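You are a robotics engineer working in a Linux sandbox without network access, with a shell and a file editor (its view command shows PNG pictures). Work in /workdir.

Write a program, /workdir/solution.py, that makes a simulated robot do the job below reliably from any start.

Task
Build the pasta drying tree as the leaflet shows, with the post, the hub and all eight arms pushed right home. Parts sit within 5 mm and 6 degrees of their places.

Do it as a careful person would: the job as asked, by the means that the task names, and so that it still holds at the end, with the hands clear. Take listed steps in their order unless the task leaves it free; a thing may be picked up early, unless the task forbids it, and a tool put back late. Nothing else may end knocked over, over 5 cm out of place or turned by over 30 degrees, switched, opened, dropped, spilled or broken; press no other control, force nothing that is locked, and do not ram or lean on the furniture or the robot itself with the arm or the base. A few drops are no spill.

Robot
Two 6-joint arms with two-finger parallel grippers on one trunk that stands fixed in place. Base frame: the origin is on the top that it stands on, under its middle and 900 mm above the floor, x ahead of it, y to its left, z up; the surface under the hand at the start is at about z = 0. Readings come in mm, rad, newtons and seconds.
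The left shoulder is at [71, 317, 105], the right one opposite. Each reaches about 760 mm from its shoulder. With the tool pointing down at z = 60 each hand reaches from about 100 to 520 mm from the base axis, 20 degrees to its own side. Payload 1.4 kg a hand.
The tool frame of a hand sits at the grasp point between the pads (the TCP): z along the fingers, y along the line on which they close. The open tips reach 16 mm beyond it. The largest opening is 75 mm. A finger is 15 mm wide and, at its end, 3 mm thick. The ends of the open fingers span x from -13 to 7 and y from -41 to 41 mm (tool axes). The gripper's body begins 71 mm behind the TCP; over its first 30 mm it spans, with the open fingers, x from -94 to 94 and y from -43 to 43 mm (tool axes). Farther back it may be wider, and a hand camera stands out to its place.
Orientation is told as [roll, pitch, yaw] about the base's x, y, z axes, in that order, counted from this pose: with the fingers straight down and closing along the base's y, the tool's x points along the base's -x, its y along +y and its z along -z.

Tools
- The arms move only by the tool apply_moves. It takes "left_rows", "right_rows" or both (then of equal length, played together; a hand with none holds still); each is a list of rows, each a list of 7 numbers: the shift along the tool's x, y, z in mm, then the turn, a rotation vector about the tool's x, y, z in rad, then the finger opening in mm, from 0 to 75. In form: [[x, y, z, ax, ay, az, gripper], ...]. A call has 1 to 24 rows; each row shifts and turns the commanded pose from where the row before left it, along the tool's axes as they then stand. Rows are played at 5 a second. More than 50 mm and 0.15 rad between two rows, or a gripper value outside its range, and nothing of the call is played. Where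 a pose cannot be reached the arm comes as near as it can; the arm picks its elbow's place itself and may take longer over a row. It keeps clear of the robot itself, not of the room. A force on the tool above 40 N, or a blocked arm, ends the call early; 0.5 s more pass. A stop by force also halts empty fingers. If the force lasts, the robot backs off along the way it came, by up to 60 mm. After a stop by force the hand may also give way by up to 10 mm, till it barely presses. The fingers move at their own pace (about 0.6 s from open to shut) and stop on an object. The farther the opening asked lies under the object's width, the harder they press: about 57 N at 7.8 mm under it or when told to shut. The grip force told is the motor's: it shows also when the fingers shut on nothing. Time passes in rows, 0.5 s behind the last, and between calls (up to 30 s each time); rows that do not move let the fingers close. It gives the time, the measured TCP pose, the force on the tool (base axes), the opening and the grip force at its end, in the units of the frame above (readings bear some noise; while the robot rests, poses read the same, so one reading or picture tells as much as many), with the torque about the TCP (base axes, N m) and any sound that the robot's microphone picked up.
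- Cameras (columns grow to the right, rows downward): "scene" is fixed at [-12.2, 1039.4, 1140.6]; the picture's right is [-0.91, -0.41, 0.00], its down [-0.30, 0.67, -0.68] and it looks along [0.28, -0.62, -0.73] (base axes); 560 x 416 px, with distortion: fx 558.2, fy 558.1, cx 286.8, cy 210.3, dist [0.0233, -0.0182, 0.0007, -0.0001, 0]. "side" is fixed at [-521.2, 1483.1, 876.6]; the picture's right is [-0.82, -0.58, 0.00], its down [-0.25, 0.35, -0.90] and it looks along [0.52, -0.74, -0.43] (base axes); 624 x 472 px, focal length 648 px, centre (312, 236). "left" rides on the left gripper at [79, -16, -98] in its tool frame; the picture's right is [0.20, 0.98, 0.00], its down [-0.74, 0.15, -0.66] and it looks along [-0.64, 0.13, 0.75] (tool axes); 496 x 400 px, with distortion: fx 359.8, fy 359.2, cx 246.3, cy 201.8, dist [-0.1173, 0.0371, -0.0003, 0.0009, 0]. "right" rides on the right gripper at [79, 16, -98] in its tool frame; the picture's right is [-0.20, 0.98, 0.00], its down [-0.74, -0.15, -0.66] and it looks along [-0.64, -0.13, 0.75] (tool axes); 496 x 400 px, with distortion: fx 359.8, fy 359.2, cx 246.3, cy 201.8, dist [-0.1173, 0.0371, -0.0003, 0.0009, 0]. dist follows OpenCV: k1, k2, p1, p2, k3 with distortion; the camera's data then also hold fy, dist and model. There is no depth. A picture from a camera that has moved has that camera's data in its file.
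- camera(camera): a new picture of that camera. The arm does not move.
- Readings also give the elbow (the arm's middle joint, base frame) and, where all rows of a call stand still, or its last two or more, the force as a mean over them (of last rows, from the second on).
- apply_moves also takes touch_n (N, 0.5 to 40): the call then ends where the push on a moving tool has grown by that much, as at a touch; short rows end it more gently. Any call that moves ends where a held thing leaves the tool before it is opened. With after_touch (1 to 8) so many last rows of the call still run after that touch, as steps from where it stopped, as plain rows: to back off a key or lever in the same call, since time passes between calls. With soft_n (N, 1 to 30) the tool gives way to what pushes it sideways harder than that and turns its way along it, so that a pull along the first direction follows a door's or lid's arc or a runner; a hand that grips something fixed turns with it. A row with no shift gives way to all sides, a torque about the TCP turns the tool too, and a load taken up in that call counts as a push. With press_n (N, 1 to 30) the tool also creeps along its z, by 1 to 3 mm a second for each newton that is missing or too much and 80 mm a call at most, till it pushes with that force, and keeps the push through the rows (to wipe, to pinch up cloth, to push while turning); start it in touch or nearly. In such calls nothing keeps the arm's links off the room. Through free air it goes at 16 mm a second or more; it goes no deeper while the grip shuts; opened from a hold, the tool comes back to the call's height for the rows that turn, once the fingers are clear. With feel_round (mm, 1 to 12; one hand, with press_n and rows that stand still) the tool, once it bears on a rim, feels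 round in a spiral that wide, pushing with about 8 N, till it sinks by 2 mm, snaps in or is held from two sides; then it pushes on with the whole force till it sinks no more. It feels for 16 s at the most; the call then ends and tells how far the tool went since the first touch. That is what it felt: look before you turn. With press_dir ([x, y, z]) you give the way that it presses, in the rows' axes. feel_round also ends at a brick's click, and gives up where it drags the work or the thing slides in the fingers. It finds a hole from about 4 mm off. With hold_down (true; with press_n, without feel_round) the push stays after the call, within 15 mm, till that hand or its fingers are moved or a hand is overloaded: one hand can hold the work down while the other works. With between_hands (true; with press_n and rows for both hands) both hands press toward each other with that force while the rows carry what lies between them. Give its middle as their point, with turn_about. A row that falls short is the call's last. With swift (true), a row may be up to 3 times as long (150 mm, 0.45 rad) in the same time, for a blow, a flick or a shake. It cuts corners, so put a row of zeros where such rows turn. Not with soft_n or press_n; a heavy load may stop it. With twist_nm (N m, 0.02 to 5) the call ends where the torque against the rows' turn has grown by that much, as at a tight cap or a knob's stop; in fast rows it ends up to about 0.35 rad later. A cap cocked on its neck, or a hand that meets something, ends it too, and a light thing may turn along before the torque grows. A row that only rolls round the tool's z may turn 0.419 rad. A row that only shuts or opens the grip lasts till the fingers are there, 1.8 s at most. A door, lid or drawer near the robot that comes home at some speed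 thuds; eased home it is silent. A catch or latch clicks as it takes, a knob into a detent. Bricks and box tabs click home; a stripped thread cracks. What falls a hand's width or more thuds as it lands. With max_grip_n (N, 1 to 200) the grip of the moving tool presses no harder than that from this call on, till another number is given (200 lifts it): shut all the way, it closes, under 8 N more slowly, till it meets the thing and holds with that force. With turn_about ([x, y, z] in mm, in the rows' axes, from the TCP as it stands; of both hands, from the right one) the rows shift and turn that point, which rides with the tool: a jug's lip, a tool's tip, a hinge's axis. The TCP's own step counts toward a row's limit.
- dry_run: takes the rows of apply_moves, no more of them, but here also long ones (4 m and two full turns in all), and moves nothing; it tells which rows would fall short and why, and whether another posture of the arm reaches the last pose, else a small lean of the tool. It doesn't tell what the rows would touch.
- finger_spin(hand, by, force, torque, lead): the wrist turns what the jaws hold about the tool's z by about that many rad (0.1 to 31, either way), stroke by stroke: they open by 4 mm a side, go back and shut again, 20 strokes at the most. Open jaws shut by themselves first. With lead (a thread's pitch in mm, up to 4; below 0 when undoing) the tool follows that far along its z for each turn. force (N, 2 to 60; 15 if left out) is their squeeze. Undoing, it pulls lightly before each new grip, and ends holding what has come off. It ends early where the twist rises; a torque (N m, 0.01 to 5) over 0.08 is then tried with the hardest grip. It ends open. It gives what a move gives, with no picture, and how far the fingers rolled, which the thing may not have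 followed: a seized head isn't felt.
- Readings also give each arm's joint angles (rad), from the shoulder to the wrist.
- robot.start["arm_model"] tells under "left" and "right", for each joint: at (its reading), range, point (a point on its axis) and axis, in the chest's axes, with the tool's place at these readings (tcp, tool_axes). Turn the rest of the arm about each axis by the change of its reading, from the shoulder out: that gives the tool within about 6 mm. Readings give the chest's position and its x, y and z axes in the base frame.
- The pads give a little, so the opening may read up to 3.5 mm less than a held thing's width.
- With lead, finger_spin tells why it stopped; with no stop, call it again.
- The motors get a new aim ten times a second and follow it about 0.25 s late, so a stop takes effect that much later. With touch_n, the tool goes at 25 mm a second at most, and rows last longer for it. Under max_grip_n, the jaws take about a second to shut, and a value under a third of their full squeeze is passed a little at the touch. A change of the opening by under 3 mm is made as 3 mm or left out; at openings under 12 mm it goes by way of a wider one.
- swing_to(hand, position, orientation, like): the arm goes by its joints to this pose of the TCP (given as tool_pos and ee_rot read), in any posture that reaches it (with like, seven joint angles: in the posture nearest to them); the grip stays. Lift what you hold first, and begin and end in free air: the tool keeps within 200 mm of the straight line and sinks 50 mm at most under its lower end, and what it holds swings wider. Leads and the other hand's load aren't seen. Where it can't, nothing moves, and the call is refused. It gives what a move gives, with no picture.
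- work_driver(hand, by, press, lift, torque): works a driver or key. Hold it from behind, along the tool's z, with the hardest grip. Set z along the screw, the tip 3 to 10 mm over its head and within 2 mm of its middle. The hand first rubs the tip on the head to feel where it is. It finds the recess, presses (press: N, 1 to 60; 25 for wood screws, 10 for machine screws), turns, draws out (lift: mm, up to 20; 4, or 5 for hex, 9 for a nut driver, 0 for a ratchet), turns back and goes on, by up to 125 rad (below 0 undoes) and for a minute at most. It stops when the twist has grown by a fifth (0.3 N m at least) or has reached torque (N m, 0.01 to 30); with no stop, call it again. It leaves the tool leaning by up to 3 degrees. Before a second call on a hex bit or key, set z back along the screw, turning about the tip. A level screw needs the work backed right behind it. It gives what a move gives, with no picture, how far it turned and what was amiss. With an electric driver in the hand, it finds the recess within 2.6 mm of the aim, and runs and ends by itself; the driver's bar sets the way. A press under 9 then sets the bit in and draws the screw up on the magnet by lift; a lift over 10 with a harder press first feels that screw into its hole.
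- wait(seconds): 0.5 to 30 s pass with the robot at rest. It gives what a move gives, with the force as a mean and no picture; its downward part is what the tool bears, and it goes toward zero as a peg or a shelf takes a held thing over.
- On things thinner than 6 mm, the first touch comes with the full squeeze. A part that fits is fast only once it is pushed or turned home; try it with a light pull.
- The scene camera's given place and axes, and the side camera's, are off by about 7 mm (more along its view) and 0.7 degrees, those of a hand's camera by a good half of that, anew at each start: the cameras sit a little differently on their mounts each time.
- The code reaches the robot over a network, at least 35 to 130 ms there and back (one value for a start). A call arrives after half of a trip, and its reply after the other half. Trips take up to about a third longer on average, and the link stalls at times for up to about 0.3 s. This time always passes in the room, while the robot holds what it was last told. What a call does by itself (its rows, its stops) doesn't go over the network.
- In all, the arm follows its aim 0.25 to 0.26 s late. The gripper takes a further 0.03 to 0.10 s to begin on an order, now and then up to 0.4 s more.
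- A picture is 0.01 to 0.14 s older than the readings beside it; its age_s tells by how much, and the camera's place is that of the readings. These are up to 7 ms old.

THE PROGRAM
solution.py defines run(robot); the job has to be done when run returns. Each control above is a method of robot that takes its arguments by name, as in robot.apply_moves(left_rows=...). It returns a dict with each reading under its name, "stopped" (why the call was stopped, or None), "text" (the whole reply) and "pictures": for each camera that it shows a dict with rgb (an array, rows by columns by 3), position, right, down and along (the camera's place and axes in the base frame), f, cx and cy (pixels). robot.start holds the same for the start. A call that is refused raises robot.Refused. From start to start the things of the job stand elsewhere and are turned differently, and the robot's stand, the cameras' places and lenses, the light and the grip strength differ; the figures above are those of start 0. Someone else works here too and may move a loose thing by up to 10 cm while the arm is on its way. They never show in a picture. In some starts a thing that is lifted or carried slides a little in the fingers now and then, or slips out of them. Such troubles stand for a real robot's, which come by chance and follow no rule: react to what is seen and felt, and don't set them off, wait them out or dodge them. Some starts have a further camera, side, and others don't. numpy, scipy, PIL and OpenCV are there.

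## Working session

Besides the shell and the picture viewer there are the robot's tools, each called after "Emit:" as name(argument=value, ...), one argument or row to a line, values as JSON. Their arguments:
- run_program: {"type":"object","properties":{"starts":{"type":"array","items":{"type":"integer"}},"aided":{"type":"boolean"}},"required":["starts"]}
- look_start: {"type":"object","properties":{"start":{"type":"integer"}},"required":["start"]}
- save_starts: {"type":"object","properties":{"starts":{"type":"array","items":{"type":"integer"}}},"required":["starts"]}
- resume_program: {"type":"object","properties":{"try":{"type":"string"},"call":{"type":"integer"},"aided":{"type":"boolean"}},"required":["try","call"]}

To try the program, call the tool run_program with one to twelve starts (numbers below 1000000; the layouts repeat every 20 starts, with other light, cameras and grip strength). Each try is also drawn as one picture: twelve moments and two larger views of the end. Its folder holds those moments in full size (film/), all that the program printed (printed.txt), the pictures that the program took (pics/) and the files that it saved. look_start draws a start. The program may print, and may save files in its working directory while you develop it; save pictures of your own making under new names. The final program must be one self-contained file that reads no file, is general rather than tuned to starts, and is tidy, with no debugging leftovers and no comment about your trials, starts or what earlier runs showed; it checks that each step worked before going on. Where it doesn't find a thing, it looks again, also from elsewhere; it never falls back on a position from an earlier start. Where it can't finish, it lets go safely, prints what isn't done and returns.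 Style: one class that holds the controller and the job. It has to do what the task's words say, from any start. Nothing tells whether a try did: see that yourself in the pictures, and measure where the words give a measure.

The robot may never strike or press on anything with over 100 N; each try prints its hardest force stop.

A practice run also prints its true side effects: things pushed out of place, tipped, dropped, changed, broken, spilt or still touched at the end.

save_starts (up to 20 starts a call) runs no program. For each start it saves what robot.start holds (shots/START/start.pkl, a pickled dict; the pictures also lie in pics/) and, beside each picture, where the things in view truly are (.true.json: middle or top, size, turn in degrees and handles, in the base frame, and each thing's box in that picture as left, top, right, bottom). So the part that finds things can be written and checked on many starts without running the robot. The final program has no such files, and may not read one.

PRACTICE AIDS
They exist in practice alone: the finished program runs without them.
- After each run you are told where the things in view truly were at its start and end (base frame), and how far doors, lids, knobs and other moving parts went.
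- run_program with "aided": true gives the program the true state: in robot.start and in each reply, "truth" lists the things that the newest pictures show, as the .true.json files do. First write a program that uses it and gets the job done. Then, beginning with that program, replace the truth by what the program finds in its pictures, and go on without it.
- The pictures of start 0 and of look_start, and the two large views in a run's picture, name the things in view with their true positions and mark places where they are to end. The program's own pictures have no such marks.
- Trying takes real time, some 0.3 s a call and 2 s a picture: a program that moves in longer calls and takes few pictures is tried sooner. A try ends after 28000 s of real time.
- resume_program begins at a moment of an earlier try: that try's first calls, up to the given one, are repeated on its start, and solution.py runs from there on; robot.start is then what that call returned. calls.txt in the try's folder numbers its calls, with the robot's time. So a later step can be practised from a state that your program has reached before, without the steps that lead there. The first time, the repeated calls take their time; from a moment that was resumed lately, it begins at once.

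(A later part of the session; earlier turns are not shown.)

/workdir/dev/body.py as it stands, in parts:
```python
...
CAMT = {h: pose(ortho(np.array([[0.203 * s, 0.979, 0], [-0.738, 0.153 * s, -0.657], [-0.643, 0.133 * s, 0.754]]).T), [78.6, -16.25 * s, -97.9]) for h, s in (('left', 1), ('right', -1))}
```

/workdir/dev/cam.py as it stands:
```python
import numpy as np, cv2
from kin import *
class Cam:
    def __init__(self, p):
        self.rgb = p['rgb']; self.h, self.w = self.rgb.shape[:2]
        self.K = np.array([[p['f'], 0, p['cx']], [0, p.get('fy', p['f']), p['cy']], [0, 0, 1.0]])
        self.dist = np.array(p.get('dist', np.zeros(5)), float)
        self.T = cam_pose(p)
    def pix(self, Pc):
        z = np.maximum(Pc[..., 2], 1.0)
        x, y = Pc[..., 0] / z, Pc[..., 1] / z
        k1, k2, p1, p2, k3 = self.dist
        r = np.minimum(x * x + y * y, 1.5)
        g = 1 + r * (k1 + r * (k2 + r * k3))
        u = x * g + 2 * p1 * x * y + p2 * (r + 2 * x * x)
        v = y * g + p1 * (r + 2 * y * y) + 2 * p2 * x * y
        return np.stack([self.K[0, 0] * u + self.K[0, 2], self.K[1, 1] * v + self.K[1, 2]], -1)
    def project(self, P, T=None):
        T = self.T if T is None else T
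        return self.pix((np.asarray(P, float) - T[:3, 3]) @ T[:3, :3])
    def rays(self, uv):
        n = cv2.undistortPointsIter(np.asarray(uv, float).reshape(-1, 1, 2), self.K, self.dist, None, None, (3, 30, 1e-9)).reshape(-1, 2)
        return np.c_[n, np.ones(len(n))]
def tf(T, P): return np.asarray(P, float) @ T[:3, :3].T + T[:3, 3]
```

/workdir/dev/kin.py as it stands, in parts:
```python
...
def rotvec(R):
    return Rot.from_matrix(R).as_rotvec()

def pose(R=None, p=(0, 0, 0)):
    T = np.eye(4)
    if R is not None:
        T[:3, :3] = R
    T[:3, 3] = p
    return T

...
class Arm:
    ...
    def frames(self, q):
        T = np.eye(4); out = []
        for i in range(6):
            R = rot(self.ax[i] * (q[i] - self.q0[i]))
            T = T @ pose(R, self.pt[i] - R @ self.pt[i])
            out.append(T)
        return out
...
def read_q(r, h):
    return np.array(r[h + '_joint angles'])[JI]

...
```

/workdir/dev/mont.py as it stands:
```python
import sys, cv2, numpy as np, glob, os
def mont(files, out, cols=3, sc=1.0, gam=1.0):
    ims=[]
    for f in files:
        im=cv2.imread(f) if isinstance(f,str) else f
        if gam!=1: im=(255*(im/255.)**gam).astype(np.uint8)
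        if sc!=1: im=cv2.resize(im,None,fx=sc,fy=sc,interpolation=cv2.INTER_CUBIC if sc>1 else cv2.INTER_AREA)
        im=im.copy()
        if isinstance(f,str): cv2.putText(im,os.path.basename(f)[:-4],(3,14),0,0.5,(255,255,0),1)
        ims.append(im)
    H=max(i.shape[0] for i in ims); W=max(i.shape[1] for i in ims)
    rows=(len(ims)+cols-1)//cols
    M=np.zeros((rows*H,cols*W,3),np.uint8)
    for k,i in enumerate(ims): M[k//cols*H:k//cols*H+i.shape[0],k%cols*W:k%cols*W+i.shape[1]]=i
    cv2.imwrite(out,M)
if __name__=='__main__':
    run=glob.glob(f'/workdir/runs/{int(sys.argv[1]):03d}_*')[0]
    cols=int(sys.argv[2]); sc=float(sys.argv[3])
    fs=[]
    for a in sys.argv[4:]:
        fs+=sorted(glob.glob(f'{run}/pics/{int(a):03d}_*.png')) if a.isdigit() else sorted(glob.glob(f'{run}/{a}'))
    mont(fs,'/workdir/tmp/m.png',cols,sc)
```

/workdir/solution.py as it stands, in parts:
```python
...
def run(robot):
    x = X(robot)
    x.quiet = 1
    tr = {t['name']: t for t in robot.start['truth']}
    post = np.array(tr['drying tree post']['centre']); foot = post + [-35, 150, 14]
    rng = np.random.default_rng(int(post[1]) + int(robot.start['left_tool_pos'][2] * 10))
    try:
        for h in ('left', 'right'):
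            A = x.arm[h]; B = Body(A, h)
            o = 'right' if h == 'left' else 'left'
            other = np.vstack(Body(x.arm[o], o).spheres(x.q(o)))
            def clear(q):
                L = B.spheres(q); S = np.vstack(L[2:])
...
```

View /workdir/tmp/m.png

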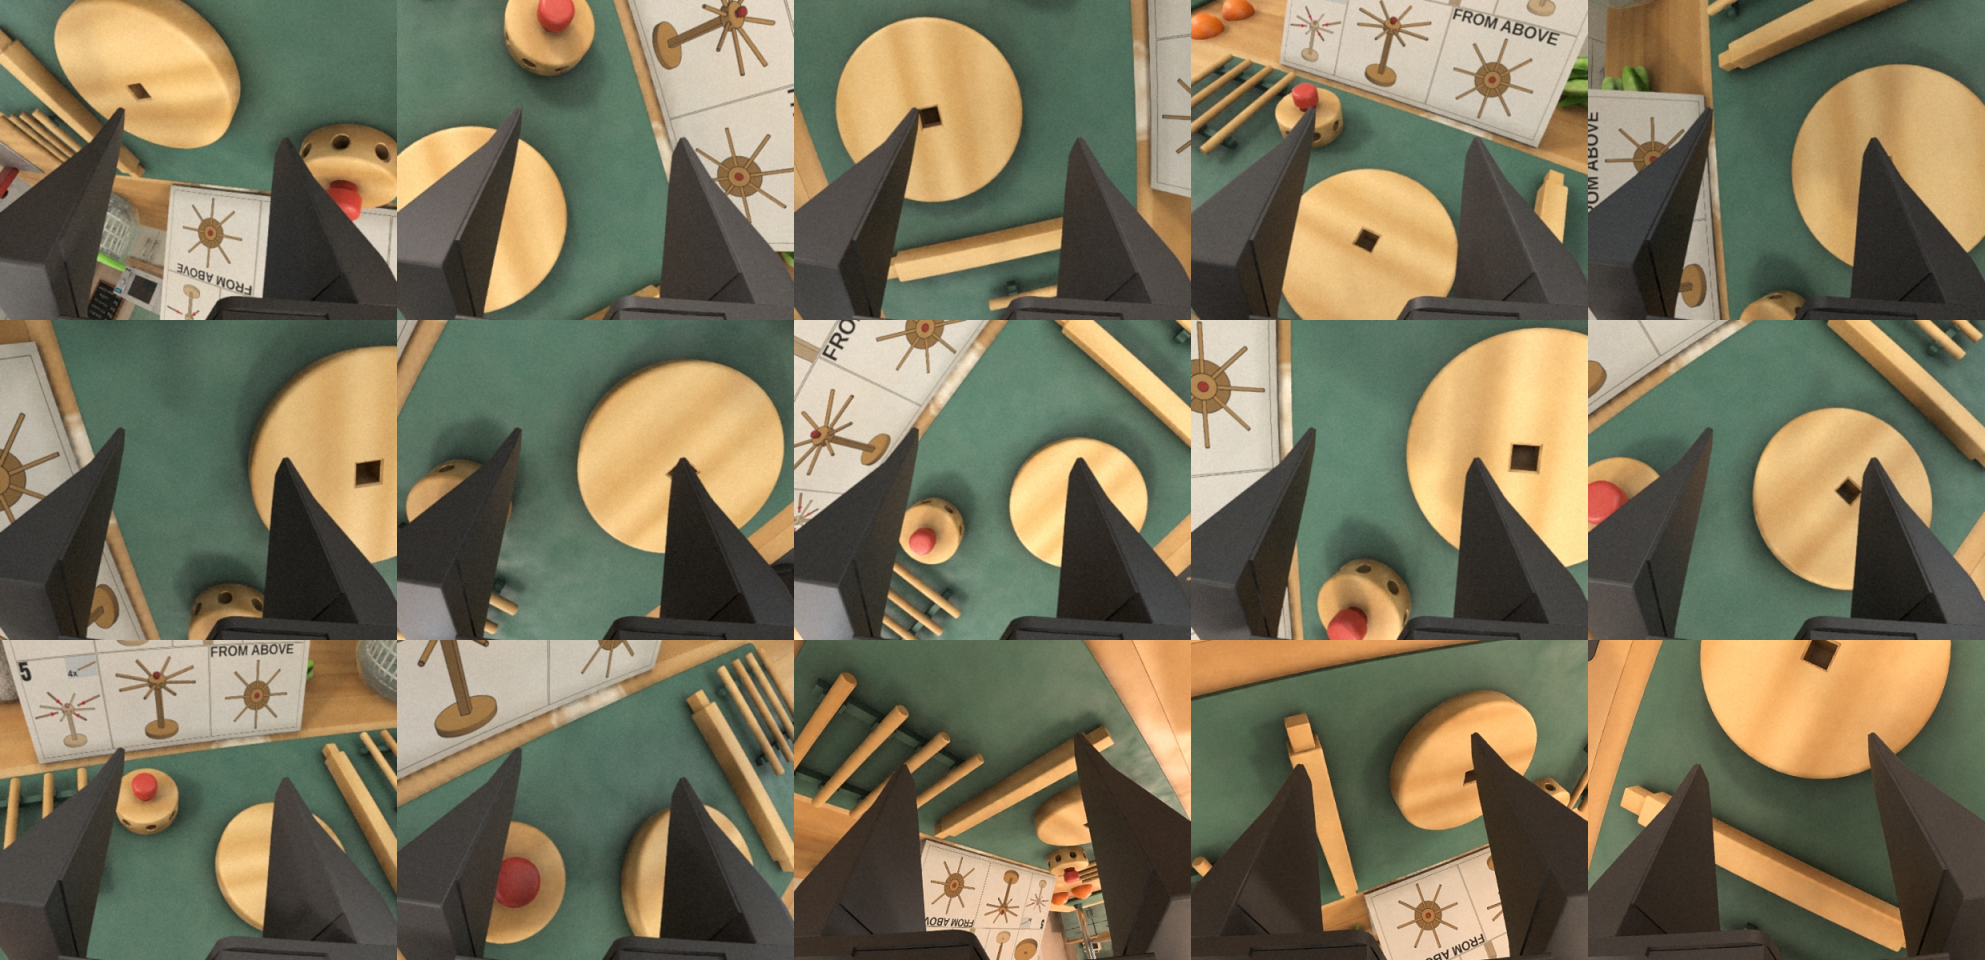

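View /workdir/tmp/m1.png

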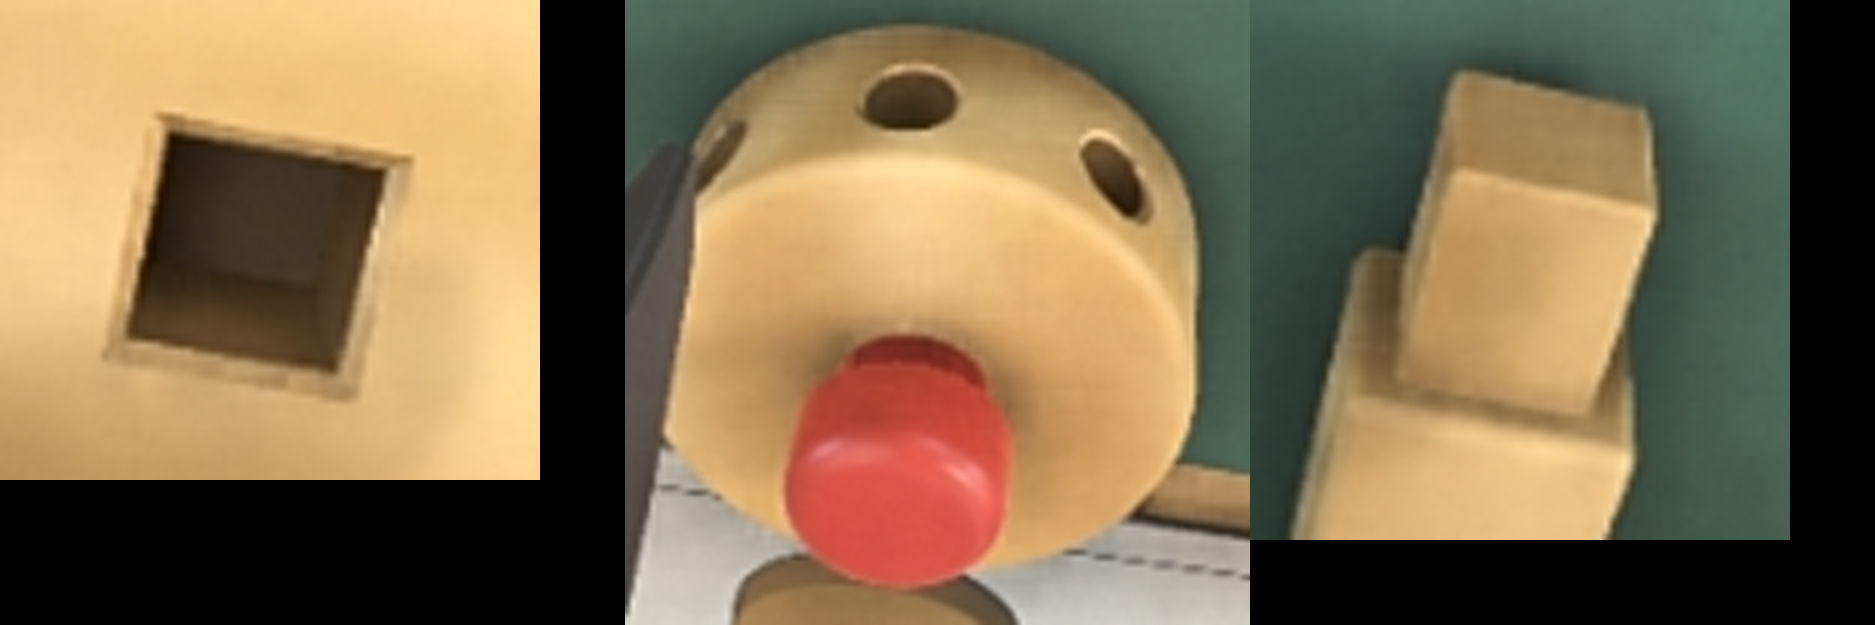

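```bash
cd /workdir; cat > dev/fit.py <<'EOF'
import numpy as np, cv2
from body import *

def lathe(profile, n=48):
    a = np.arange(n) * 2 * np.pi / n
    k = 2 / (1 + np.cos(np.pi / n))
    return np.vstack([np.c_[k * r * np.cos(a), k * r * np.sin(a), np.full(n, z)] for r, z in profile])
def bar(h, z0, z1, b=0.4):
    return np.array([[sx * x, sy * y, z] for sx in (-1, 1) for sy in (-1, 1) for x, y, z in
                     ((h - b, h - b, z0), (h, h - b, z0 + b), (h - b, h, z0 + b), (h, h - b, z1 - b), (h - b, h, z1 - b), (h - b, h - b, z1))])
SHAPES = {
 'foot': [('wood', lathe([(78.5, 0), (80, 1.5), (80, 24.5), (78.5, 26)], 96))],
 'post': [('wood', bar(12, -110, 110)), ('wood', bar(8, -130, -110)), ('wood', bar(8, 110, 130))],
 'rod': [('wood', lathe([(5, -85), (6, -84), (6, 84), (5, 85)], 24))],
 'hub': [('wood', lathe([(37.5, 0), (39, 1.5), (39, 30.5), (37.5, 32)])), ('red', lathe([(12, 40), (14, 42), (14, 56), (13, 58.8), (10.5, 60)], 32)), ('skip', lathe([(11, 32), (11, 42)], 16))],
}
def finger_solids(w):
    out = []
    for s in (-1, 1):
        def P(rows): return np.array([[x, s * (w / 2 + t), z] for x0, x1, th, z in rows for x in (x0, x1) for t in (0, th)])
        out += [P([(-8, 2, 2.5, 16), (-14, 5, 7, -10)]), P([(-14, 5, 7, -10), (-45, 11, 24, -54), (-85, 11, 24, -71)])]
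    out.append(np.array([[x, y, z] for x in (-90, 8) for y in (-50, 50) for z in (-71, -100)]))
    return out

def outline(cam, Pc, step):
    """Indices and weights of samples along the convex outline of camera-frame points."""
    n = Pc[:, :2] / np.maximum(Pc[:, 2:], 5.0)
    idx = cv2.convexHull((n * 1000).astype(np.float32), returnPoints=False)[:, 0]
    a, b = idx, np.roll(idx, -1)
    L = np.linalg.norm(n[b] - n[a], axis=1) * cam.K[0, 0]
    c = np.r_[0, np.cumsum(L)]
    s = np.arange(step / 2, c[-1], max(step, c[-1] / 900))
    k = np.searchsorted(c, s) - 1
    t = (s - c[k]) / L[k]
    za, zb = np.maximum(Pc[a[k], 2], 5), np.maximum(Pc[b[k], 2], 5)
    t = t * za / (t * za + (1 - t) * zb)
    return a[k], b[k], t[:, None], n[idx]

def inside(poly, n):
    """Signed distance (normalised units, positive inside) of points to a convex polygon."""
    e = np.roll(poly, -1, 0) - poly
    L = np.linalg.norm(e, axis=1); ok = L > 1e-7
    nr = np.c_[-e[ok, 1], e[ok, 0]] / L[ok, None]
    return (n @ nr.T - (poly[ok] * nr).sum(1)).min(1)

def samples(cam, items, blockers=(), step=4.0, gap=2.5, bgap=7):
    """items: (shape, pose in camera frame). Returns per item local points, normals, kinds."""
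    f = cam.K[0, 0]; sol = []
    for i, (name, T) in enumerate(items):
        for kind, V in SHAPES[name]:
            Pc = tf(T, V)
            if Pc[:, 2].max() < 20: continue
            if Pc[:, 2].min() < 15:
                continue
            a, b, t, poly = outline(cam, Pc, step)
            sol.append((i, kind, V[a] * (1 - t) + V[b] * t, V[b] - V[a], poly, T))
    bl = [outline(cam, B, 50)[3] for B in blockers]
    out = []
    for j, (i, kind, P, D, _, T) in enumerate(sol):
        if kind == 'skip' or not len(P): continue
        Pc = tf(T, P); n = Pc[:, :2] / Pc[:, 2:]
        uv = cam.pix(Pc)
        ok = (uv[:, 0] > 4) & (uv[:, 0] < cam.w - 5) & (uv[:, 1] > 4) & (uv[:, 1] < cam.h - 5) & ((n * n).sum(1) < 1.4)
        if not ok.any(): continue
        for m, o in enumerate(sol):
            if m != j and not (kind == 'red' and o[1] == 'wood' and o[0] == i):
                ok &= inside(o[4], n) < -gap / f
        for poly in bl:
            ok &= inside(poly, n) < -bgap / f
        D = D / np.linalg.norm(D, axis=1)[:, None]
        d = cam.pix(tf(T, P + 0.01 * D)) - uv
        d /= np.linalg.norm(d, axis=1)[:, None] + 1e-12
        out.append((i, kind, P[ok], uv[ok], np.c_[d[:, 1], -d[:, 0]][ok]))
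    return out

def search(cam, kind, uv, nr, reach):
    if not hasattr(cam, 'img'): cam.img = cam.rgb.astype(np.float32)
    s = np.arange(-reach - 3, reach + 3.01, 0.5)
    tg = np.c_[-nr[:, 1], nr[:, 0]]
    pr = 0
    for o in (-1, 0, 1):
        g = (uv[:, None] + s[None, :, None] * nr[:, None] + o * tg[:, None]).astype(np.float32)
        pr = pr + cv2.remap(cam.img, g[..., 0], g[..., 1], cv2.INTER_LINEAR, borderMode=cv2.BORDER_REPLICATE) / 3
    R, G, B = pr[..., 0], pr[..., 1], pr[..., 2]
    if kind == 'wood': c = (R - 0.5 * G - 0.5 * B) / (R + G + B + 60) * 3
    else: c = (R - G) / (R + G + B + 60) * 3
    g = (c[:, :-4] - c[:, 4:])[:, 4:-4]; x = s[6:-6]
    k = (g * np.exp(-0.5 * (x / reach) ** 2)).argmax(1)
    strength = g[np.arange(len(k)), k]
    # half-way crossing of the colour between the two sides
    W = pr[np.arange(len(k))[:, None], k[:, None] + np.arange(1, 12)]
    a, b = W[:, :2].mean(1), W[:, -2:].mean(1)
    d = a - b
    m = ((W - b[:, None]) * d[:, None]).sum(2) / ((d * d).sum(1)[:, None] + 1e-6)
    pos = x[k] - 1.75 + 0.5 * np.clip(m[:, 2:-2], -0.1, 1.1).sum(1)
    return pos, strength, np.linalg.norm(d, axis=1)

def measure(cam, items, blockers, reach, step=4.0):
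    obs = []
    for i, kind, P, uv, nr in samples(cam, items, blockers, step):
        if not len(P): continue
        pos, st, con = search(cam, kind, uv, nr, reach)
        ok = (st > 0.09) & (con > 25)
        obs.append((i, kind, P[ok], nr[ok], (uv * nr).sum(1)[ok] + pos[ok], len(P)))
    return obs

def twist(v): return pose(rot(v[3:]), v[:3])

def fit_cam(cam, world, C, blockers, reaches=(24, 16, 10, 6, 4, 3, 3), prior=(12, 0.06)):
    C0 = C.copy()
    for reach in reaches:
        obs = measure(cam, [(n, inv(C) @ T) for n, T in world], blockers, reach)
        P = np.vstack([tf(world[o[0]][1], o[2]) for o in obs]); N = np.vstack([o[3] for o in obs]); c = np.concatenate([o[4] for o in obs])
        for it in range(5):
            def res(v): return (cam.project(P, C @ twist(v)) * N).sum(1) - c
            r = res(np.zeros(6)); J = np.array([(res(np.eye(6)[k] * 1e-4) - r) / 1e-4 for k in range(6)]).T
            s = max(0.5, reach / 3 / (1 + it))
            w = 1 / (1 + (r / s) ** 2) ** 2 / (s * s * 8)
            D = inv(C0) @ C; e = np.r_[D[:3, 3], rotvec(D[:3, :3])]; Wp = np.repeat(1 / np.array(prior) ** 2, 3)
            H = J.T @ (J * w[:, None]) + np.diag(Wp)
            C = C @ twist(-np.linalg.solve(H, J.T @ (w * r) + Wp * e))
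    return C, obs, r, np.linalg.inv(H)

def truth_world(truth):
    W = []
    for t in truth:
        c = np.array(t.get('centre', [0, 0, 0]), float); n = t['name']
        if n == 'drying arm': W.append(('rod', pose(rot([0, np.pi / 2, 0]), c)))
        if n == 'drying tree post':
            W.append(('post', pose(rot([0, np.pi / 2, 0]), c))); W.append(('foot', pose(None, c + [-35, 150, -12])))
        if n == 'drying tree hub': W.append(('hub', pose(rot([0, 0, np.radians(t['yaw'])]), c - [0, 0, 30])))
    return W

def draw(cam, items, blockers=(), sc=2):
    im = cv2.resize(cam.rgb[:, :, ::-1], None, fx=sc, fy=sc, interpolation=cv2.INTER_CUBIC)
    for i, kind, P, uv, nr in samples(cam, items, blockers):
        for p in (uv + .5) * sc - .5: cv2.circle(im, tuple(np.round(p).astype(int)), 1, (255, 0, 0), -1)
    for B in blockers:
        a, b, t, poly = outline(cam, B, 5)
        for p in (cam.pix(B[a] * (1 - t) + B[b] * t) + .5) * sc - .5: cv2.circle(im, tuple(np.round(p).astype(int)), 1, (0, 255, 255), -1)
    return im
EOF
cat > dev/an1.py <<'EOF'
import sys; sys.path.insert(0,'/workdir/dev')
from fit import *
from mont import mont
import pickle
np.set_printoptions(suppress=True,precision=1,linewidth=170)
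run=sys.argv[1]
L=pickle.load(open(f'runs/{run}/log.pkl','rb'))
world=truth_world(L[0][2]['truth']); out=[]; ims=[]; prev=None
for n,k,r in L:
    if 'left_tool_pos' in r:
        last=r; lastk=k
    if n!='camera' or k['camera'] not in ('left','right'): continue
    h=k['camera']; cam=Cam(r['pictures'][h]); bl=[tf(inv(CAMT[h]),V) for V in finger_solids(last[h+'_gripper_width'])]
    best=None
    for ax in [(0,0,0),(.04,0,0),(-.04,0,0),(0,.04,0),(0,-.04,0)]:
        C,obs,res,cov=fit_cam(cam,world,cam.T@twist(np.r_[0,0,0,ax]),bl)
        sc=(np.abs(res)<1).sum()
        if best is None or sc>best[0]: best=(sc,C,obs,res,cov)
        if sc>0.85*sum(o[5] for o in obs): break
    sc,C,obs,res,cov=best
    T=C@inv(CAMT[h]); T0=cam.T@inv(CAMT[h]); D=inv(T0)@T
    print(len(out),h[0],read_q(last,h).round(2)*57.3,'dp',T[:3,3]-T0[:3,3],'dr(tool)',np.degrees(rotvec(D[:3,:3])),sc,sum(o[5] for o in obs),'%.2f'%np.median(np.abs(res)),np.sqrt(np.diag(cov))*[1,1,1,57,57,57])
    out.append(dict(h=h,q=read_q(last,h),C=C,C0=cam.T,obs=obs,cov=cov,frac=sc/sum(o[5] for o in obs),pic=r['pictures'][h],rows=lastk.get(h+'_rows'),F=last[h+'_contact_force']))
    if len(ims)<6: ims.append(draw(cam,[(n,inv(C)@T) for n,T in world],bl,1.3))
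pickle.dump((L[0][2],world,out),open(f'tmp/{run}.pkl','wb'))
mont(ims,'tmp/m.png',3)
EOF
time python3 dev/an1.py 005_start1
```

```text
0 l [ -8.6   5.7 103.7  76.2  56.7  15.5] dp [-6.9  1.8  2.8] dr(tool) [-0.1 -2.8  1.9] 254 321 0.17 [0.7 1.  0.5 0.2 0.1 0.1]
1 l [-10.3   4.6 119.2  72.8  33.8   0. ] dp [-10.9   2.8  -0.6] dr(tool) [-1.1 -1.8  3.2] 414 510 0.21 [0.6 0.8 0.3 0.2 0.1 0.1]
2 l [  5.2  -1.1 112.3  74.5  69.9 -19.5] dp [-4.8  2.7  1.3] dr(tool) [-2.2 -2.9  0.9] 235 268 0.14 [0.6 0.9 0.4 0.2 0.1 0.1]
3 l [ 26.4  -1.7 110.   73.3 107.7 -19.5] dp [-6.6 -2.   1.9] dr(tool) [-1.6 -3.4 -1.6] 313 345 0.18 [0.6 0.6 0.3 0.1 0.1 0.1]
4 l [ 45.3 -10.9 116.3  74.5 114.6  -5.2] dp [-9.4 -5.6  0.9] dr(tool) [-0.9 -3.1 -1.9] 311 358 0.29 [0.8 0.7 0.4 0.1 0.1 0.1]
5 l [ 45.8  -8.  107.7  78.5 121.5 -36.1] dp [-9.8 -5.8  5.3] dr(tool) [-2.4 -1.7 -2.2] 352 415 0.17 [1.2 0.7 0.4 0.1 0.2 0.1]
6 l [ 53.9  -1.1 112.3  66.5 143.2 -59. ] dp [-11.1  -4.1   7. ] dr(tool) [-2.1 -0.5 -2.9] 240 320 0.14 [1.2 1.3 0.6 0.2 0.2 0.1]
7 l [ 57.3 -10.3 127.2  71.6 146.1 -49.3] dp [-9.1 -5.6  7. ] dr(tool) [-1.4 -0.8 -2.7] 162 200 0.15 [2.3 1.3 0.5 0.2 0.4 0.1]
8 l [ 71.1 -23.5 145.5  71.6 155.3 -25.2] dp [-13.5  -1.6   4.7] dr(tool) [-1.3 -0.8 -3.7] 178 263 0.22 [1.6 1.4 0.6 0.2 0.3 0.1]
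9 l [ 72.8 -16.6 147.3  76.2 164.5 -21.8] dp [-12.5  -2.2   5.5] dr(tool) [-1.1  0.4 -4. ] 204 256 0.18 [1.8 1.2 0.7 0.2 0.3 0.1]
10 l [ 35.5   7.4 100.8  69.3 114.6 -67. ] dp [-5.4 -4.7  7.4] dr(tool) [-3.1 -0.3 -1.9] 273 349 0.23 [1.2 0.7 0.3 0.1 0.2 0.1]
11 l [ 37.8  12.6  98.6  67.  110.6 -72.2] dp [-4.1 -4.2  7.8] dr(tool) [-3.4  0.1 -1.3] 220 301 0.09 [3.  0.8 0.8 0.3 0.8 0.4]
12 l [ 45.8  20.6  95.1  83.1 130.1 -48.7] dp [-5.6 -6.4  3.2] dr(tool) [-1.3 -0.9 -2.3] 218 278 0.25 [2.5 2.5 0.3 0.6 0.6 0.1]
13 l [ 27.5 -11.5 124.9  47.6 112.3 -71.6] dp [-4.3 -1.7 10. ] dr(tool) [-3.2 -0.8 -1. ] 260 392 0.35 [1.2 0.6 0.4 0.1 0.3 0.1]
14 l [  39.   -11.5  129.5   37.8  130.1 -107.2] dp [-4.7 -4.2 13. ] dr(tool) [-1.4  0.9 -2.1] 138 186 0.20 [2.5 1.4 0.6 0.3 0.5 0.1]
15 l [  60.7   -9.2  114.6   71.6  149.  -112.3] dp [-10.   -5.3  10.3] dr(tool) [-1.9  0.9 -3.5] 469 526 0.32 [1.  1.5 0.4 0.2 0.1 0.1]
16 l [-24.6   4.6 114.6  69.9  26.9  50.4] dp [-11.2   0.9   5.2] dr(tool) [ 0.5 -1.2  3.5] 260 326 0.16 [1.2 1.  0.5 0.2 0.2 0.1]
17 l [-12.6  -6.3  99.1  75.6  39.5  58.4] dp [-9.3  0.6  8. ] dr(tool) [ 1.2 -1.4  2.5] 260 351 0.18 [2.2 1.5 0.7 0.2 0.3 0.1]
18 l [ -2.3   2.9 103.1  63.   40.1  61.3] dp [-9.4 -0.4  8. ] dr(tool) [ 1.4 -1.5  2.5] 297 384 0.16 [1.2 1.  0.4 0.2 0.2 0.1]
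19 l [-0.6  7.4 98.6 62.5 52.7 78.5] dp [-5.4 -4.7  8.9] dr(tool) [ 1.6 -1.7  1.9] 239 307 0.17 [1.2 1.1 0.5 0.2 0.2 0.1]
20 l [-3.4 16.6 95.7 61.3 47.  87.7] dp [-4.9 -3.7  7.4] dr(tool) [ 1.6 -0.7  2. ] 238 288 0.36 [1.  1.1 0.6 0.2 0.2 0.1]
21 l [ 9.2 21.8 78.5 73.3 63.  76.2] dp [-4.6 -5.   6.5] dr(tool) [ 2.4 -1.4  1.1] 202 256 0.21 [1.2 1.3 0.4 0.2 0.2 0.1]
22 l [17.8  2.9 95.1 66.5 65.3 80.2] dp [-6.4 -5.   9.2] dr(tool) [ 2.5 -0.8  1.2] 361 383 0.19 [1.3 1.2 0.3 0.2 0.2 0.1]
23 l [  4.6  -3.4  95.7  66.5  48.7 102. ] dp [-7.2 -3.3 11.3] dr(tool) [2.  0.4 2.2] 380 388 0.12 [1.8 1.3 0.6 0.2 0.3 0.1]
24 l [-27.5  22.9  90.5  73.3  19.5 102.6] dp [-7.6  3.   9.4] dr(tool) [ 0.8 -0.   3.4] 374 433 0.24 [1.3 1.1 1.4 0.1 0.2 0.1]
25 l [-32.1  -1.1 120.9  57.9  31.5 110. ] dp [-4.1  2.8  6.4] dr(tool) [0.8 0.4 2.3] 413 523 0.46 [1.  1.  0.5 0.2 0.2 0.1]
26 l [-44.7 -10.3 135.8  49.9  18.9  97.4] dp [-10.4   2.8   9.6] dr(tool) [0.5 0.4 3.3] 487 589 0.30 [1.  0.8 0.5 0.1 0.1 0.1]
27 l [-43.    1.7 132.4  60.7   9.2  85.4] dp [-11.9   3.5  10. ] dr(tool) [0.  0.3 3.7] 369 438 0.28 [1.4 1.1 1.2 0.1 0.2 0.1]
28 l [-24.1  -7.4 131.8  43.5  14.9 100.8] dp [-12.8   1.4  11.2] dr(tool) [0.7 0.  3.6] 404 463 0.18 [1.4 0.8 0.7 0.1 0.2 0.1]
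29 l [-34.4  -4.6 143.2  21.8   8.6  86.5] dp [-14.1  -1.   10.7] dr(tool) [-0.2  0.1  3.3] 466 571 0.25 [1.  0.5 0.5 0.1 0.2 0.1]
30 l [-20.1  -6.9 134.1  45.3  35.5  71.6] dp [-9.   1.7  9.1] dr(tool) [ 1.7 -1.1  2.2] 182 193 0.09 [1.6 2.  0.5 0.4 0.3 0.1]
31 l [  8.   -6.9 124.3  40.1  51.6  57.3] dp [-9.3 -2.   8.2] dr(tool) [ 1.7 -1.6  1.9] 262 337 0.12 [1.  0.8 0.4 0.2 0.2 0.1]
32 l [28.1  6.9 99.1 59.6 87.7 69.9] dp [-7.2 -8.2  7.6] dr(tool) [ 2.9 -1.3 -0.3] 264 304 0.19 [0.7 0.8 0.2 0.2 0.1 0.1]
33 l [45.8 -0.  87.1 75.6 99.7 94. ] dp [-10.7 -12.    9.9] dr(tool) [ 3.3  0.4 -1. ] 321 361 0.17 [1.7 0.9 0.4 0.1 0.2 0.2]
34 l [-18.3  25.2  90.   80.2  28.6  56.2] dp [-10.2   0.4   5.3] dr(tool) [ 0.8 -1.3  3.4] 259 377 0.15 [1.2 1.  0.6 0.2 0.2 0.1]
35 l [-40.7  18.3 114.   80.8  15.5  53.9] dp [-12.3   1.5   3.6] dr(tool) [-0.1 -0.4  3.6] 465 555 0.37 [1.2 0.7 0.5 0.1 0.2 0.1]
36 r [ 48.7   1.7  96.3  68.8  92.3 -17.2] dp [ 2.7 -8.9  5.2] dr(tool) [ 0.1  0.7 -2. ] 489 556 0.17 [0.8 0.6 0.3 0.1 0.1 0.1]
37 r [61.9 10.3 84.2 79.6 93.4 20.1] dp [ 1.6 -9.   5.2] dr(tool) [ 0.8  0.7 -1.9] 336 373 0.20 [1.1 1.2 0.4 0.2 0.2 0.1]
38 r [51.  36.1 63.  67.  91.1 56.7] dp [-4.4 -7.6  2.5] dr(tool) [ 1.1  0.3 -2.4] 317 377 0.19 [0.5 0.6 0.4 0.2 0.1 0.1]
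39 r [30.9 27.5 64.7 80.2 64.7 57.3] dp [-4.6 -6.4  4.5] dr(tool) [ 0.8 -0.1 -1.7] 414 448 0.17 [0.7 1.1 0.3 0.2 0.1 0.1]
40 r [27.5 24.6 71.6 76.8 50.4 83.1] dp [-4.  -4.3  5.4] dr(tool) [ 0.6 -0.3 -1.7] 433 487 0.13 [1.5 1.1 0.4 0.2 0.2 0.1]
41 r [31.5 34.4 67.  77.4 60.7 88.8] dp [-3.2 -3.6  7. ] dr(tool) [ 0.5 -0.4 -1.6] 410 470 0.13 [1.2 0.8 0.3 0.2 0.3 0.1]
42 r [ 30.9  21.8  65.3  72.8  52.7 104.3] dp [-5.2 -2.9  4.9] dr(tool) [ 0.7 -0.5 -1.7] 412 483 0.13 [1.9 1.  0.4 0.1 0.3 0.1]
43 r [21.8 24.1 78.5 68.2 30.9 84.8] dp [-2.2 -3.8  7.1] dr(tool) [ 0.9 -0.6 -1.2] 372 444 0.17 [1.6 1.3 0.6 0.2 0.2 0.1]
44 r [  9.2   4.  102.   53.3  29.8  80.8] dp [-5.5 -4.8  3.2] dr(tool) [ 0.6  0.  -1.3] 443 513 0.18 [2.1 1.2 0.5 0.2 0.3 0.1]
45 r [ 32.7  -8.  120.3  23.5  49.3  92.8] dp [-6.3 -5.2  0.8] dr(tool) [ 1.2 -0.7 -1.7] 345 416 0.16 [1.3 1.1 0.6 0.2 0.2 0.1]
46 r [ 52.1  -2.3 110.6  33.2  80.8  77.4] dp [-6.5 -7.4 -2.7] dr(tool) [ 1.4 -0.4 -2.3] 294 377 0.19 [0.9 1.  0.7 0.2 0.2 0.1]
47 r [13.8 20.6 84.8 76.8 32.7 32.7] dp [-1.7 -8.4  5.8] dr(tool) [ 0.9  0.  -1.6] 433 574 0.22 [1.5 1.8 0.8 0.2 0.2 0.1]
48 r [ 49.9  17.2  75.1  79.1 101.4 -73.3] dp [ 6.7 -1.7  7.6] dr(tool) [-0.7  0.4 -2. ] 388 409 0.17 [1.7 0.9 0.5 0.1 0.3 0.1]
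49 r [ 33.8  18.3  83.7  69.9  81.4 -84.8] dp [ 7.6 -3.3  6.1] dr(tool) [-0.5  0.3 -2. ] 518 578 0.19 [0.9 0.4 0.3 0.1 0.2 0.1]
50 r [ 53.9  14.3 104.3  28.1 108.3 -94. ] dp [ 4.  -2.4  7.8] dr(tool) [-1.2  0.3 -2.6] 273 353 0.29 [0.7 1.3 0.3 0.2 0.1 0.1]
51 r [ 63.6  -4.6 127.8  22.9 125.5 -85.4] dp [ 2.6 -1.9  7. ] dr(tool) [-0.7  0.2 -2.8] 414 495 0.24 [0.5 0.9 0.3 0.2 0.1 0.1]
real	0m35.592s
user	0m34.753s
sys	0m0.315s
```

View /workdir/tmp/m.png

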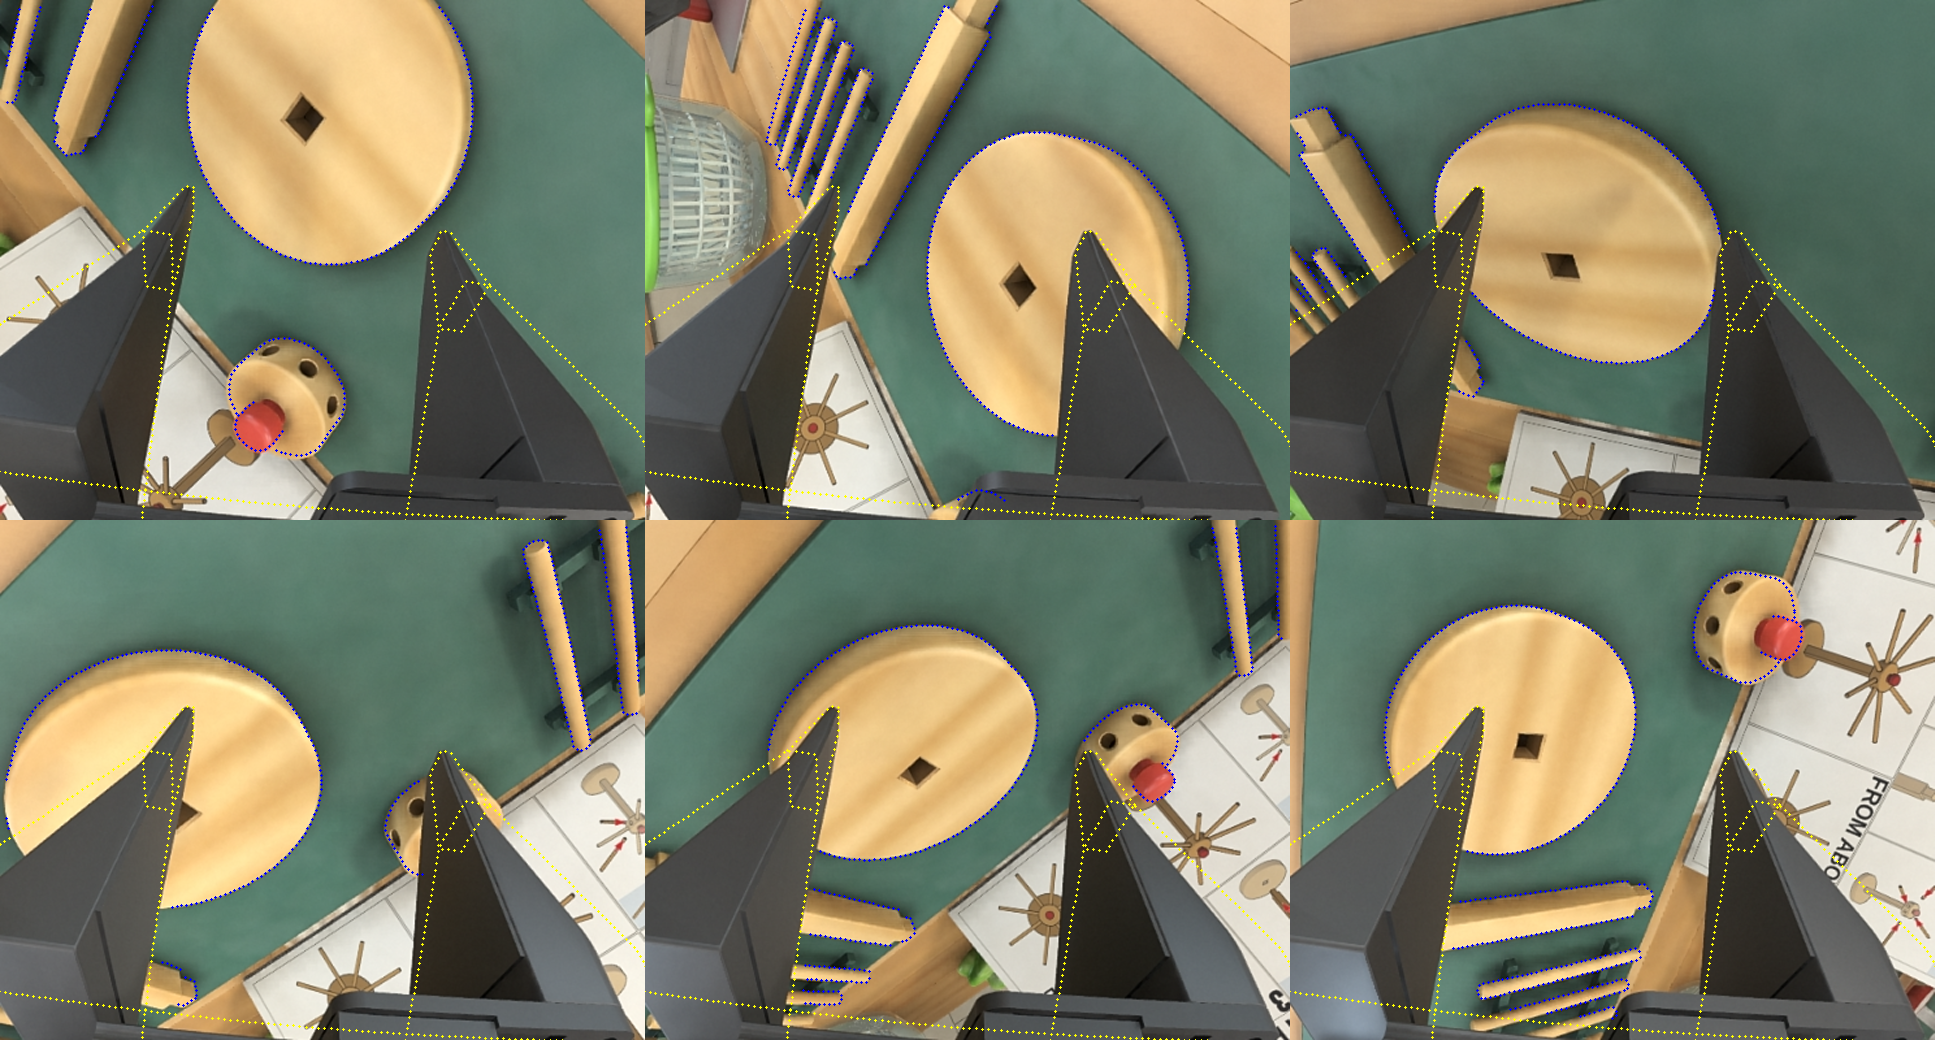

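```bash
cd /workdir; python3 dev/an1.py 005_start9 > tmp/o9.txt; cat > dev/an2.py <<'EOF'
import sys; sys.path.insert(0,'/workdir/dev')
from fit import *
import pickle
from scipy.optimize import least_squares
np.set_printoptions(suppress=True,precision=2,linewidth=190)
def torques(A,q):
    F=A.frames(q); T=F[5]@A.T0
    ms=[(1,1.24,(A.pt[1]+A.pt[2])/2),(2,0.85,A.pt[2]*.5+A.pt[3]*.5),(3,0.46,A.pt[4]*.7+A.pt[3]*.3),(4,0.35,A.pt[5]+[0,0,25]),(5,0.65,tf(A.T0,[-38,0,-85]))]
    tau=np.zeros(6)
    for l,m,c in ms:
        c=tf(F[l],c)
        for i in range(l+1):
            tau[i]+=np.cross((c-tf(F[i],A.pt[i]))/1000,[0,0,-9.81*m])@(F[i][:3,:3]@A.ax[i])
    return tau
if __name__=='__main__':
  for run in sys.argv[1:]:
    start,world,out=pickle.load(open(f'tmp/{run}.pkl','rb'))
    for h in ('left','right'):
        A=Arm(start,h); D=[o for o in out if o['h']==h]
        pq=None
        for o in D:
            o['q'],_=A.ik(o['C0']@inv(CAMT[h]),o['q'],margin=-1)
            o['tau']=torques(A,o['q']); o['dir']=np.sign(o['q']-pq) if pq is not None else np.zeros(6); pq=o['q']
            o['W']=np.linalg.cholesky(np.linalg.inv(o['cov']*0.3+np.diag([.2,.2,.2,.0007,.0007,.0007])**2)).T
        def model(p,o,use):
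            q=o['q']+p[:6]
            if 'g' in use: q=q+p[12:18]*o['tau']
            if 'b' in use: q=q+p[18:24]*o['dir']
            if 's' in use: q=q+p[24:30]*np.tanh(o['tau']/0.05)
            if 'k' in use: q=q+p[30:36]*(o['q']-A.q0)
            if 'e' in use: q=q+p[42:48]*np.sin(o['q'])+p[48:54]*np.cos(o['q'])
            T=A.fk(q)@CAMT[h]@twist(p[6:12])
            if 'B' in use: T=twist(p[36:42])@T
            return T
        def err(p,o,use):
            E=inv(o['C'])@model(p,o,use); return np.r_[E[:3,3],rotvec(E[:3,:3])]
        sig=np.r_[[.04]*6,[4]*3,[.007]*3,[.02]*6,[.02]*6,[.02]*6,[.02]*6,[3]*3,[.01]*3,[.02]*12]
        for use in ('','g','gb','gs','gk','ge','gB','gbs','gbsk','gbskB'):
            f=lambda x:np.r_[np.concatenate([o['W']@err(x*sig,o,use) for o in D]),x]
            s=least_squares(f,np.zeros(len(sig)),loss='soft_l1',f_scale=2,max_nfev=8); p=s.x*sig
            E=np.array([err(p,o,use) for o in D])*[1,1,1,57.3,57.3,57.3]
            print(run,h,use,'cost %.0f'%s.cost,'rms',np.sqrt((E**2).mean(0)))
            if use in('gbsk',): 
                print('  off',np.degrees(p[:6]),'mount',p[6:9],np.degrees(p[9:12]),'\n  g',np.degrees(p[12:18]),'b',np.degrees(p[18:24]),'\n  s',np.degrees(p[24:30]),'k%',100*p[30:36])
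EOF
time python3 dev/an2.py 005_start1 005_start9
```

```text
005_start1 left  cost 1737 rms [4.36 3.28 2.44 0.57 0.6  0.41]
005_start1 left g cost 1665 rms [4.3  3.77 2.58 0.62 0.7  0.47]
005_start1 left gb cost 1697 rms [4.46 3.91 2.87 0.6  0.75 0.48]
005_start1 left gs cost 1505 rms [4.4  3.24 1.83 0.67 0.72 0.42]
005_start1 left gk cost 1393 rms [4.15 3.07 2.19 0.57 0.68 0.37]
005_start1 left ge cost 1398 rms [4.15 3.   2.33 0.54 0.67 0.45]
005_start1 left gB cost 965 rms [2.68 1.8  1.86 0.39 0.52 0.38]
005_start1 left gbs cost 1644 rms [4.7  3.8  2.82 0.6  0.8  0.5 ]
005_start1 left gbsk cost 1374 rms [3.92 2.9  2.   0.56 0.71 0.41]
  off [ 0.95 -1.23  2.3  -5.16  0.44  0.75] mount [  0.13   3.8  -16.32] [0.47 0.16 0.12] 
  g [-0.   -0.01  0.29 -0.58  2.85 -0.04] b [-0.18 -0.02  0.    0.15 -0.11  0.14] 
  s [-0.   -0.31  0.57  0.22  0.32 -0.27] k% [ 0.    0.75 -2.57 -1.1   2.47  0.15]
005_start1 left gbskB cost 894 rms [1.99 1.88 1.46 0.34 0.46 0.29]
005_start1 right  cost 253 rms [1.53 1.33 0.94 0.21 0.23 0.2 ]
005_start1 right g cost 753 rms [5.61 2.63 2.19 0.27 0.55 0.4 ]
005_start1 right gb cost 538 rms [4.05 1.91 1.84 0.19 0.35 0.27]
005_start1 right gs cost 707 rms [5.3  2.53 2.05 0.28 0.51 0.37]
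005_start1 right gk cost 737 rms [5.74 2.63 2.11 0.27 0.58 0.35]
005_start1 right ge cost 716 rms [5.45 2.56 2.01 0.27 0.55 0.35]
005_start1 right gB cost 707 rms [5.44 2.52 2.07 0.26 0.51 0.36]
005_start1 right gbs cost 459 rms [2.61 2.11 1.26 0.22 0.32 0.24]
005_start1 right gbsk cost 476 rms [2.77 2.26 1.5  0.24 0.33 0.25]
  off [-0.38 -0.03 -0.31  1.32  0.24 -2.27] mount [-2.41  0.06 -2.04] [-0.02 -0.1  -0.12] 
  g [ 0.   -0.04 -0.12  0.36  0.   -0.  ] b [-0.    0.06  0.02  0.05 -0.02 -0.07] 
  s [ 0.   -0.01 -0.08  0.32 -0.08 -0.  ] k% [ 0.13 -0.03  0.13 -0.59  0.02  0.05]
005_start1 right gbskB cost 449 rms [2.38 2.12 1.54 0.23 0.31 0.21]
005_start9 left  cost 811 rms [1.67 2.61 1.16 0.53 0.41 0.26]
005_start9 left g cost 603 rms [1.65 2.49 1.2  0.52 0.35 0.23]
005_start9 left gb cost 798 rms [1.66 3.03 1.18 0.55 0.39 0.27]
005_start9 left gs cost 518 rms [1.53 2.43 1.16 0.53 0.33 0.22]
005_start9 left gk cost 516 rms [1.72 2.44 1.18 0.53 0.37 0.22]
005_start9 left ge cost 572 rms [1.64 2.52 1.22 0.52 0.34 0.22]
005_start9 left gB cost 453 rms [1.55 2.26 1.13 0.51 0.32 0.22]
005_start9 left gbs cost 617 rms [1.52 2.51 1.23 0.5  0.32 0.23]
005_start9 left gbsk cost 540 rms [1.49 2.61 1.2  0.52 0.33 0.23]
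  off [-1.4  -0.06 -0.3   0.14 -2.82 -0.09] mount [-3.08 -0.14  2.27] [ 0.04 -0.16 -0.05] 
  g [0.   0.04 0.04 0.18 0.03 0.  ] b [-0.07 -0.05  0.   -0.04 -0.02 -0.01] 
  s [-0.   -0.02 -0.08  0.18  0.14  0.02] k% [-0.18 -0.04 -0.36  0.09 -0.15  0.05]
005_start9 left gbskB cost 372 rms [1.39 2.29 1.06 0.49 0.32 0.22]
005_start9 right  cost 257 rms [1.5  1.74 1.7  0.39 0.26 0.19]
005_start9 right g cost 335 rms [1.29 1.48 2.   0.38 0.22 0.19]
005_start9 right gb cost 819 rms [3.52 4.59 2.46 0.51 0.49 0.29]
005_start9 right gs cost 257 rms [1.35 1.55 1.94 0.37 0.25 0.13]
005_start9 right gk cost 276 rms [1.31 1.77 1.73 0.39 0.27 0.14]
005_start9 right ge cost 367 rms [2.36 2.11 1.66 0.4  0.31 0.22]
005_start9 right gB cost 352 rms [1.29 1.59 1.9  0.41 0.24 0.2 ]
005_start9 right gbs cost 1094 rms [3.65 5.9  3.02 0.45 0.39 0.25]
005_start9 right gbsk cost 1079 rms [3.28 5.62 3.27 0.43 0.32 0.24]
  off [ 0.15  0.17 -0.08 -0.22  0.49 -1.04] mount [0.18 1.11 0.92] [-0.05  0.01 -0.04] 
  g [ 0.    0.13 -0.07  0.    0.07  0.  ] b [-0.02 -0.15  0.06 -0.    0.17 -0.01] 
  s [ 0.    0.04 -0.02 -0.05  0.22  0.04] k% [-0.04 -0.08 -0.08  0.07 -0.25 -0.21]
005_start9 right gbskB cost 1058 rms [3.51 5.89 2.95 0.45 0.33 0.25]
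real	2m7.136s
user	2m25.299s
sys	0m0.215s
```

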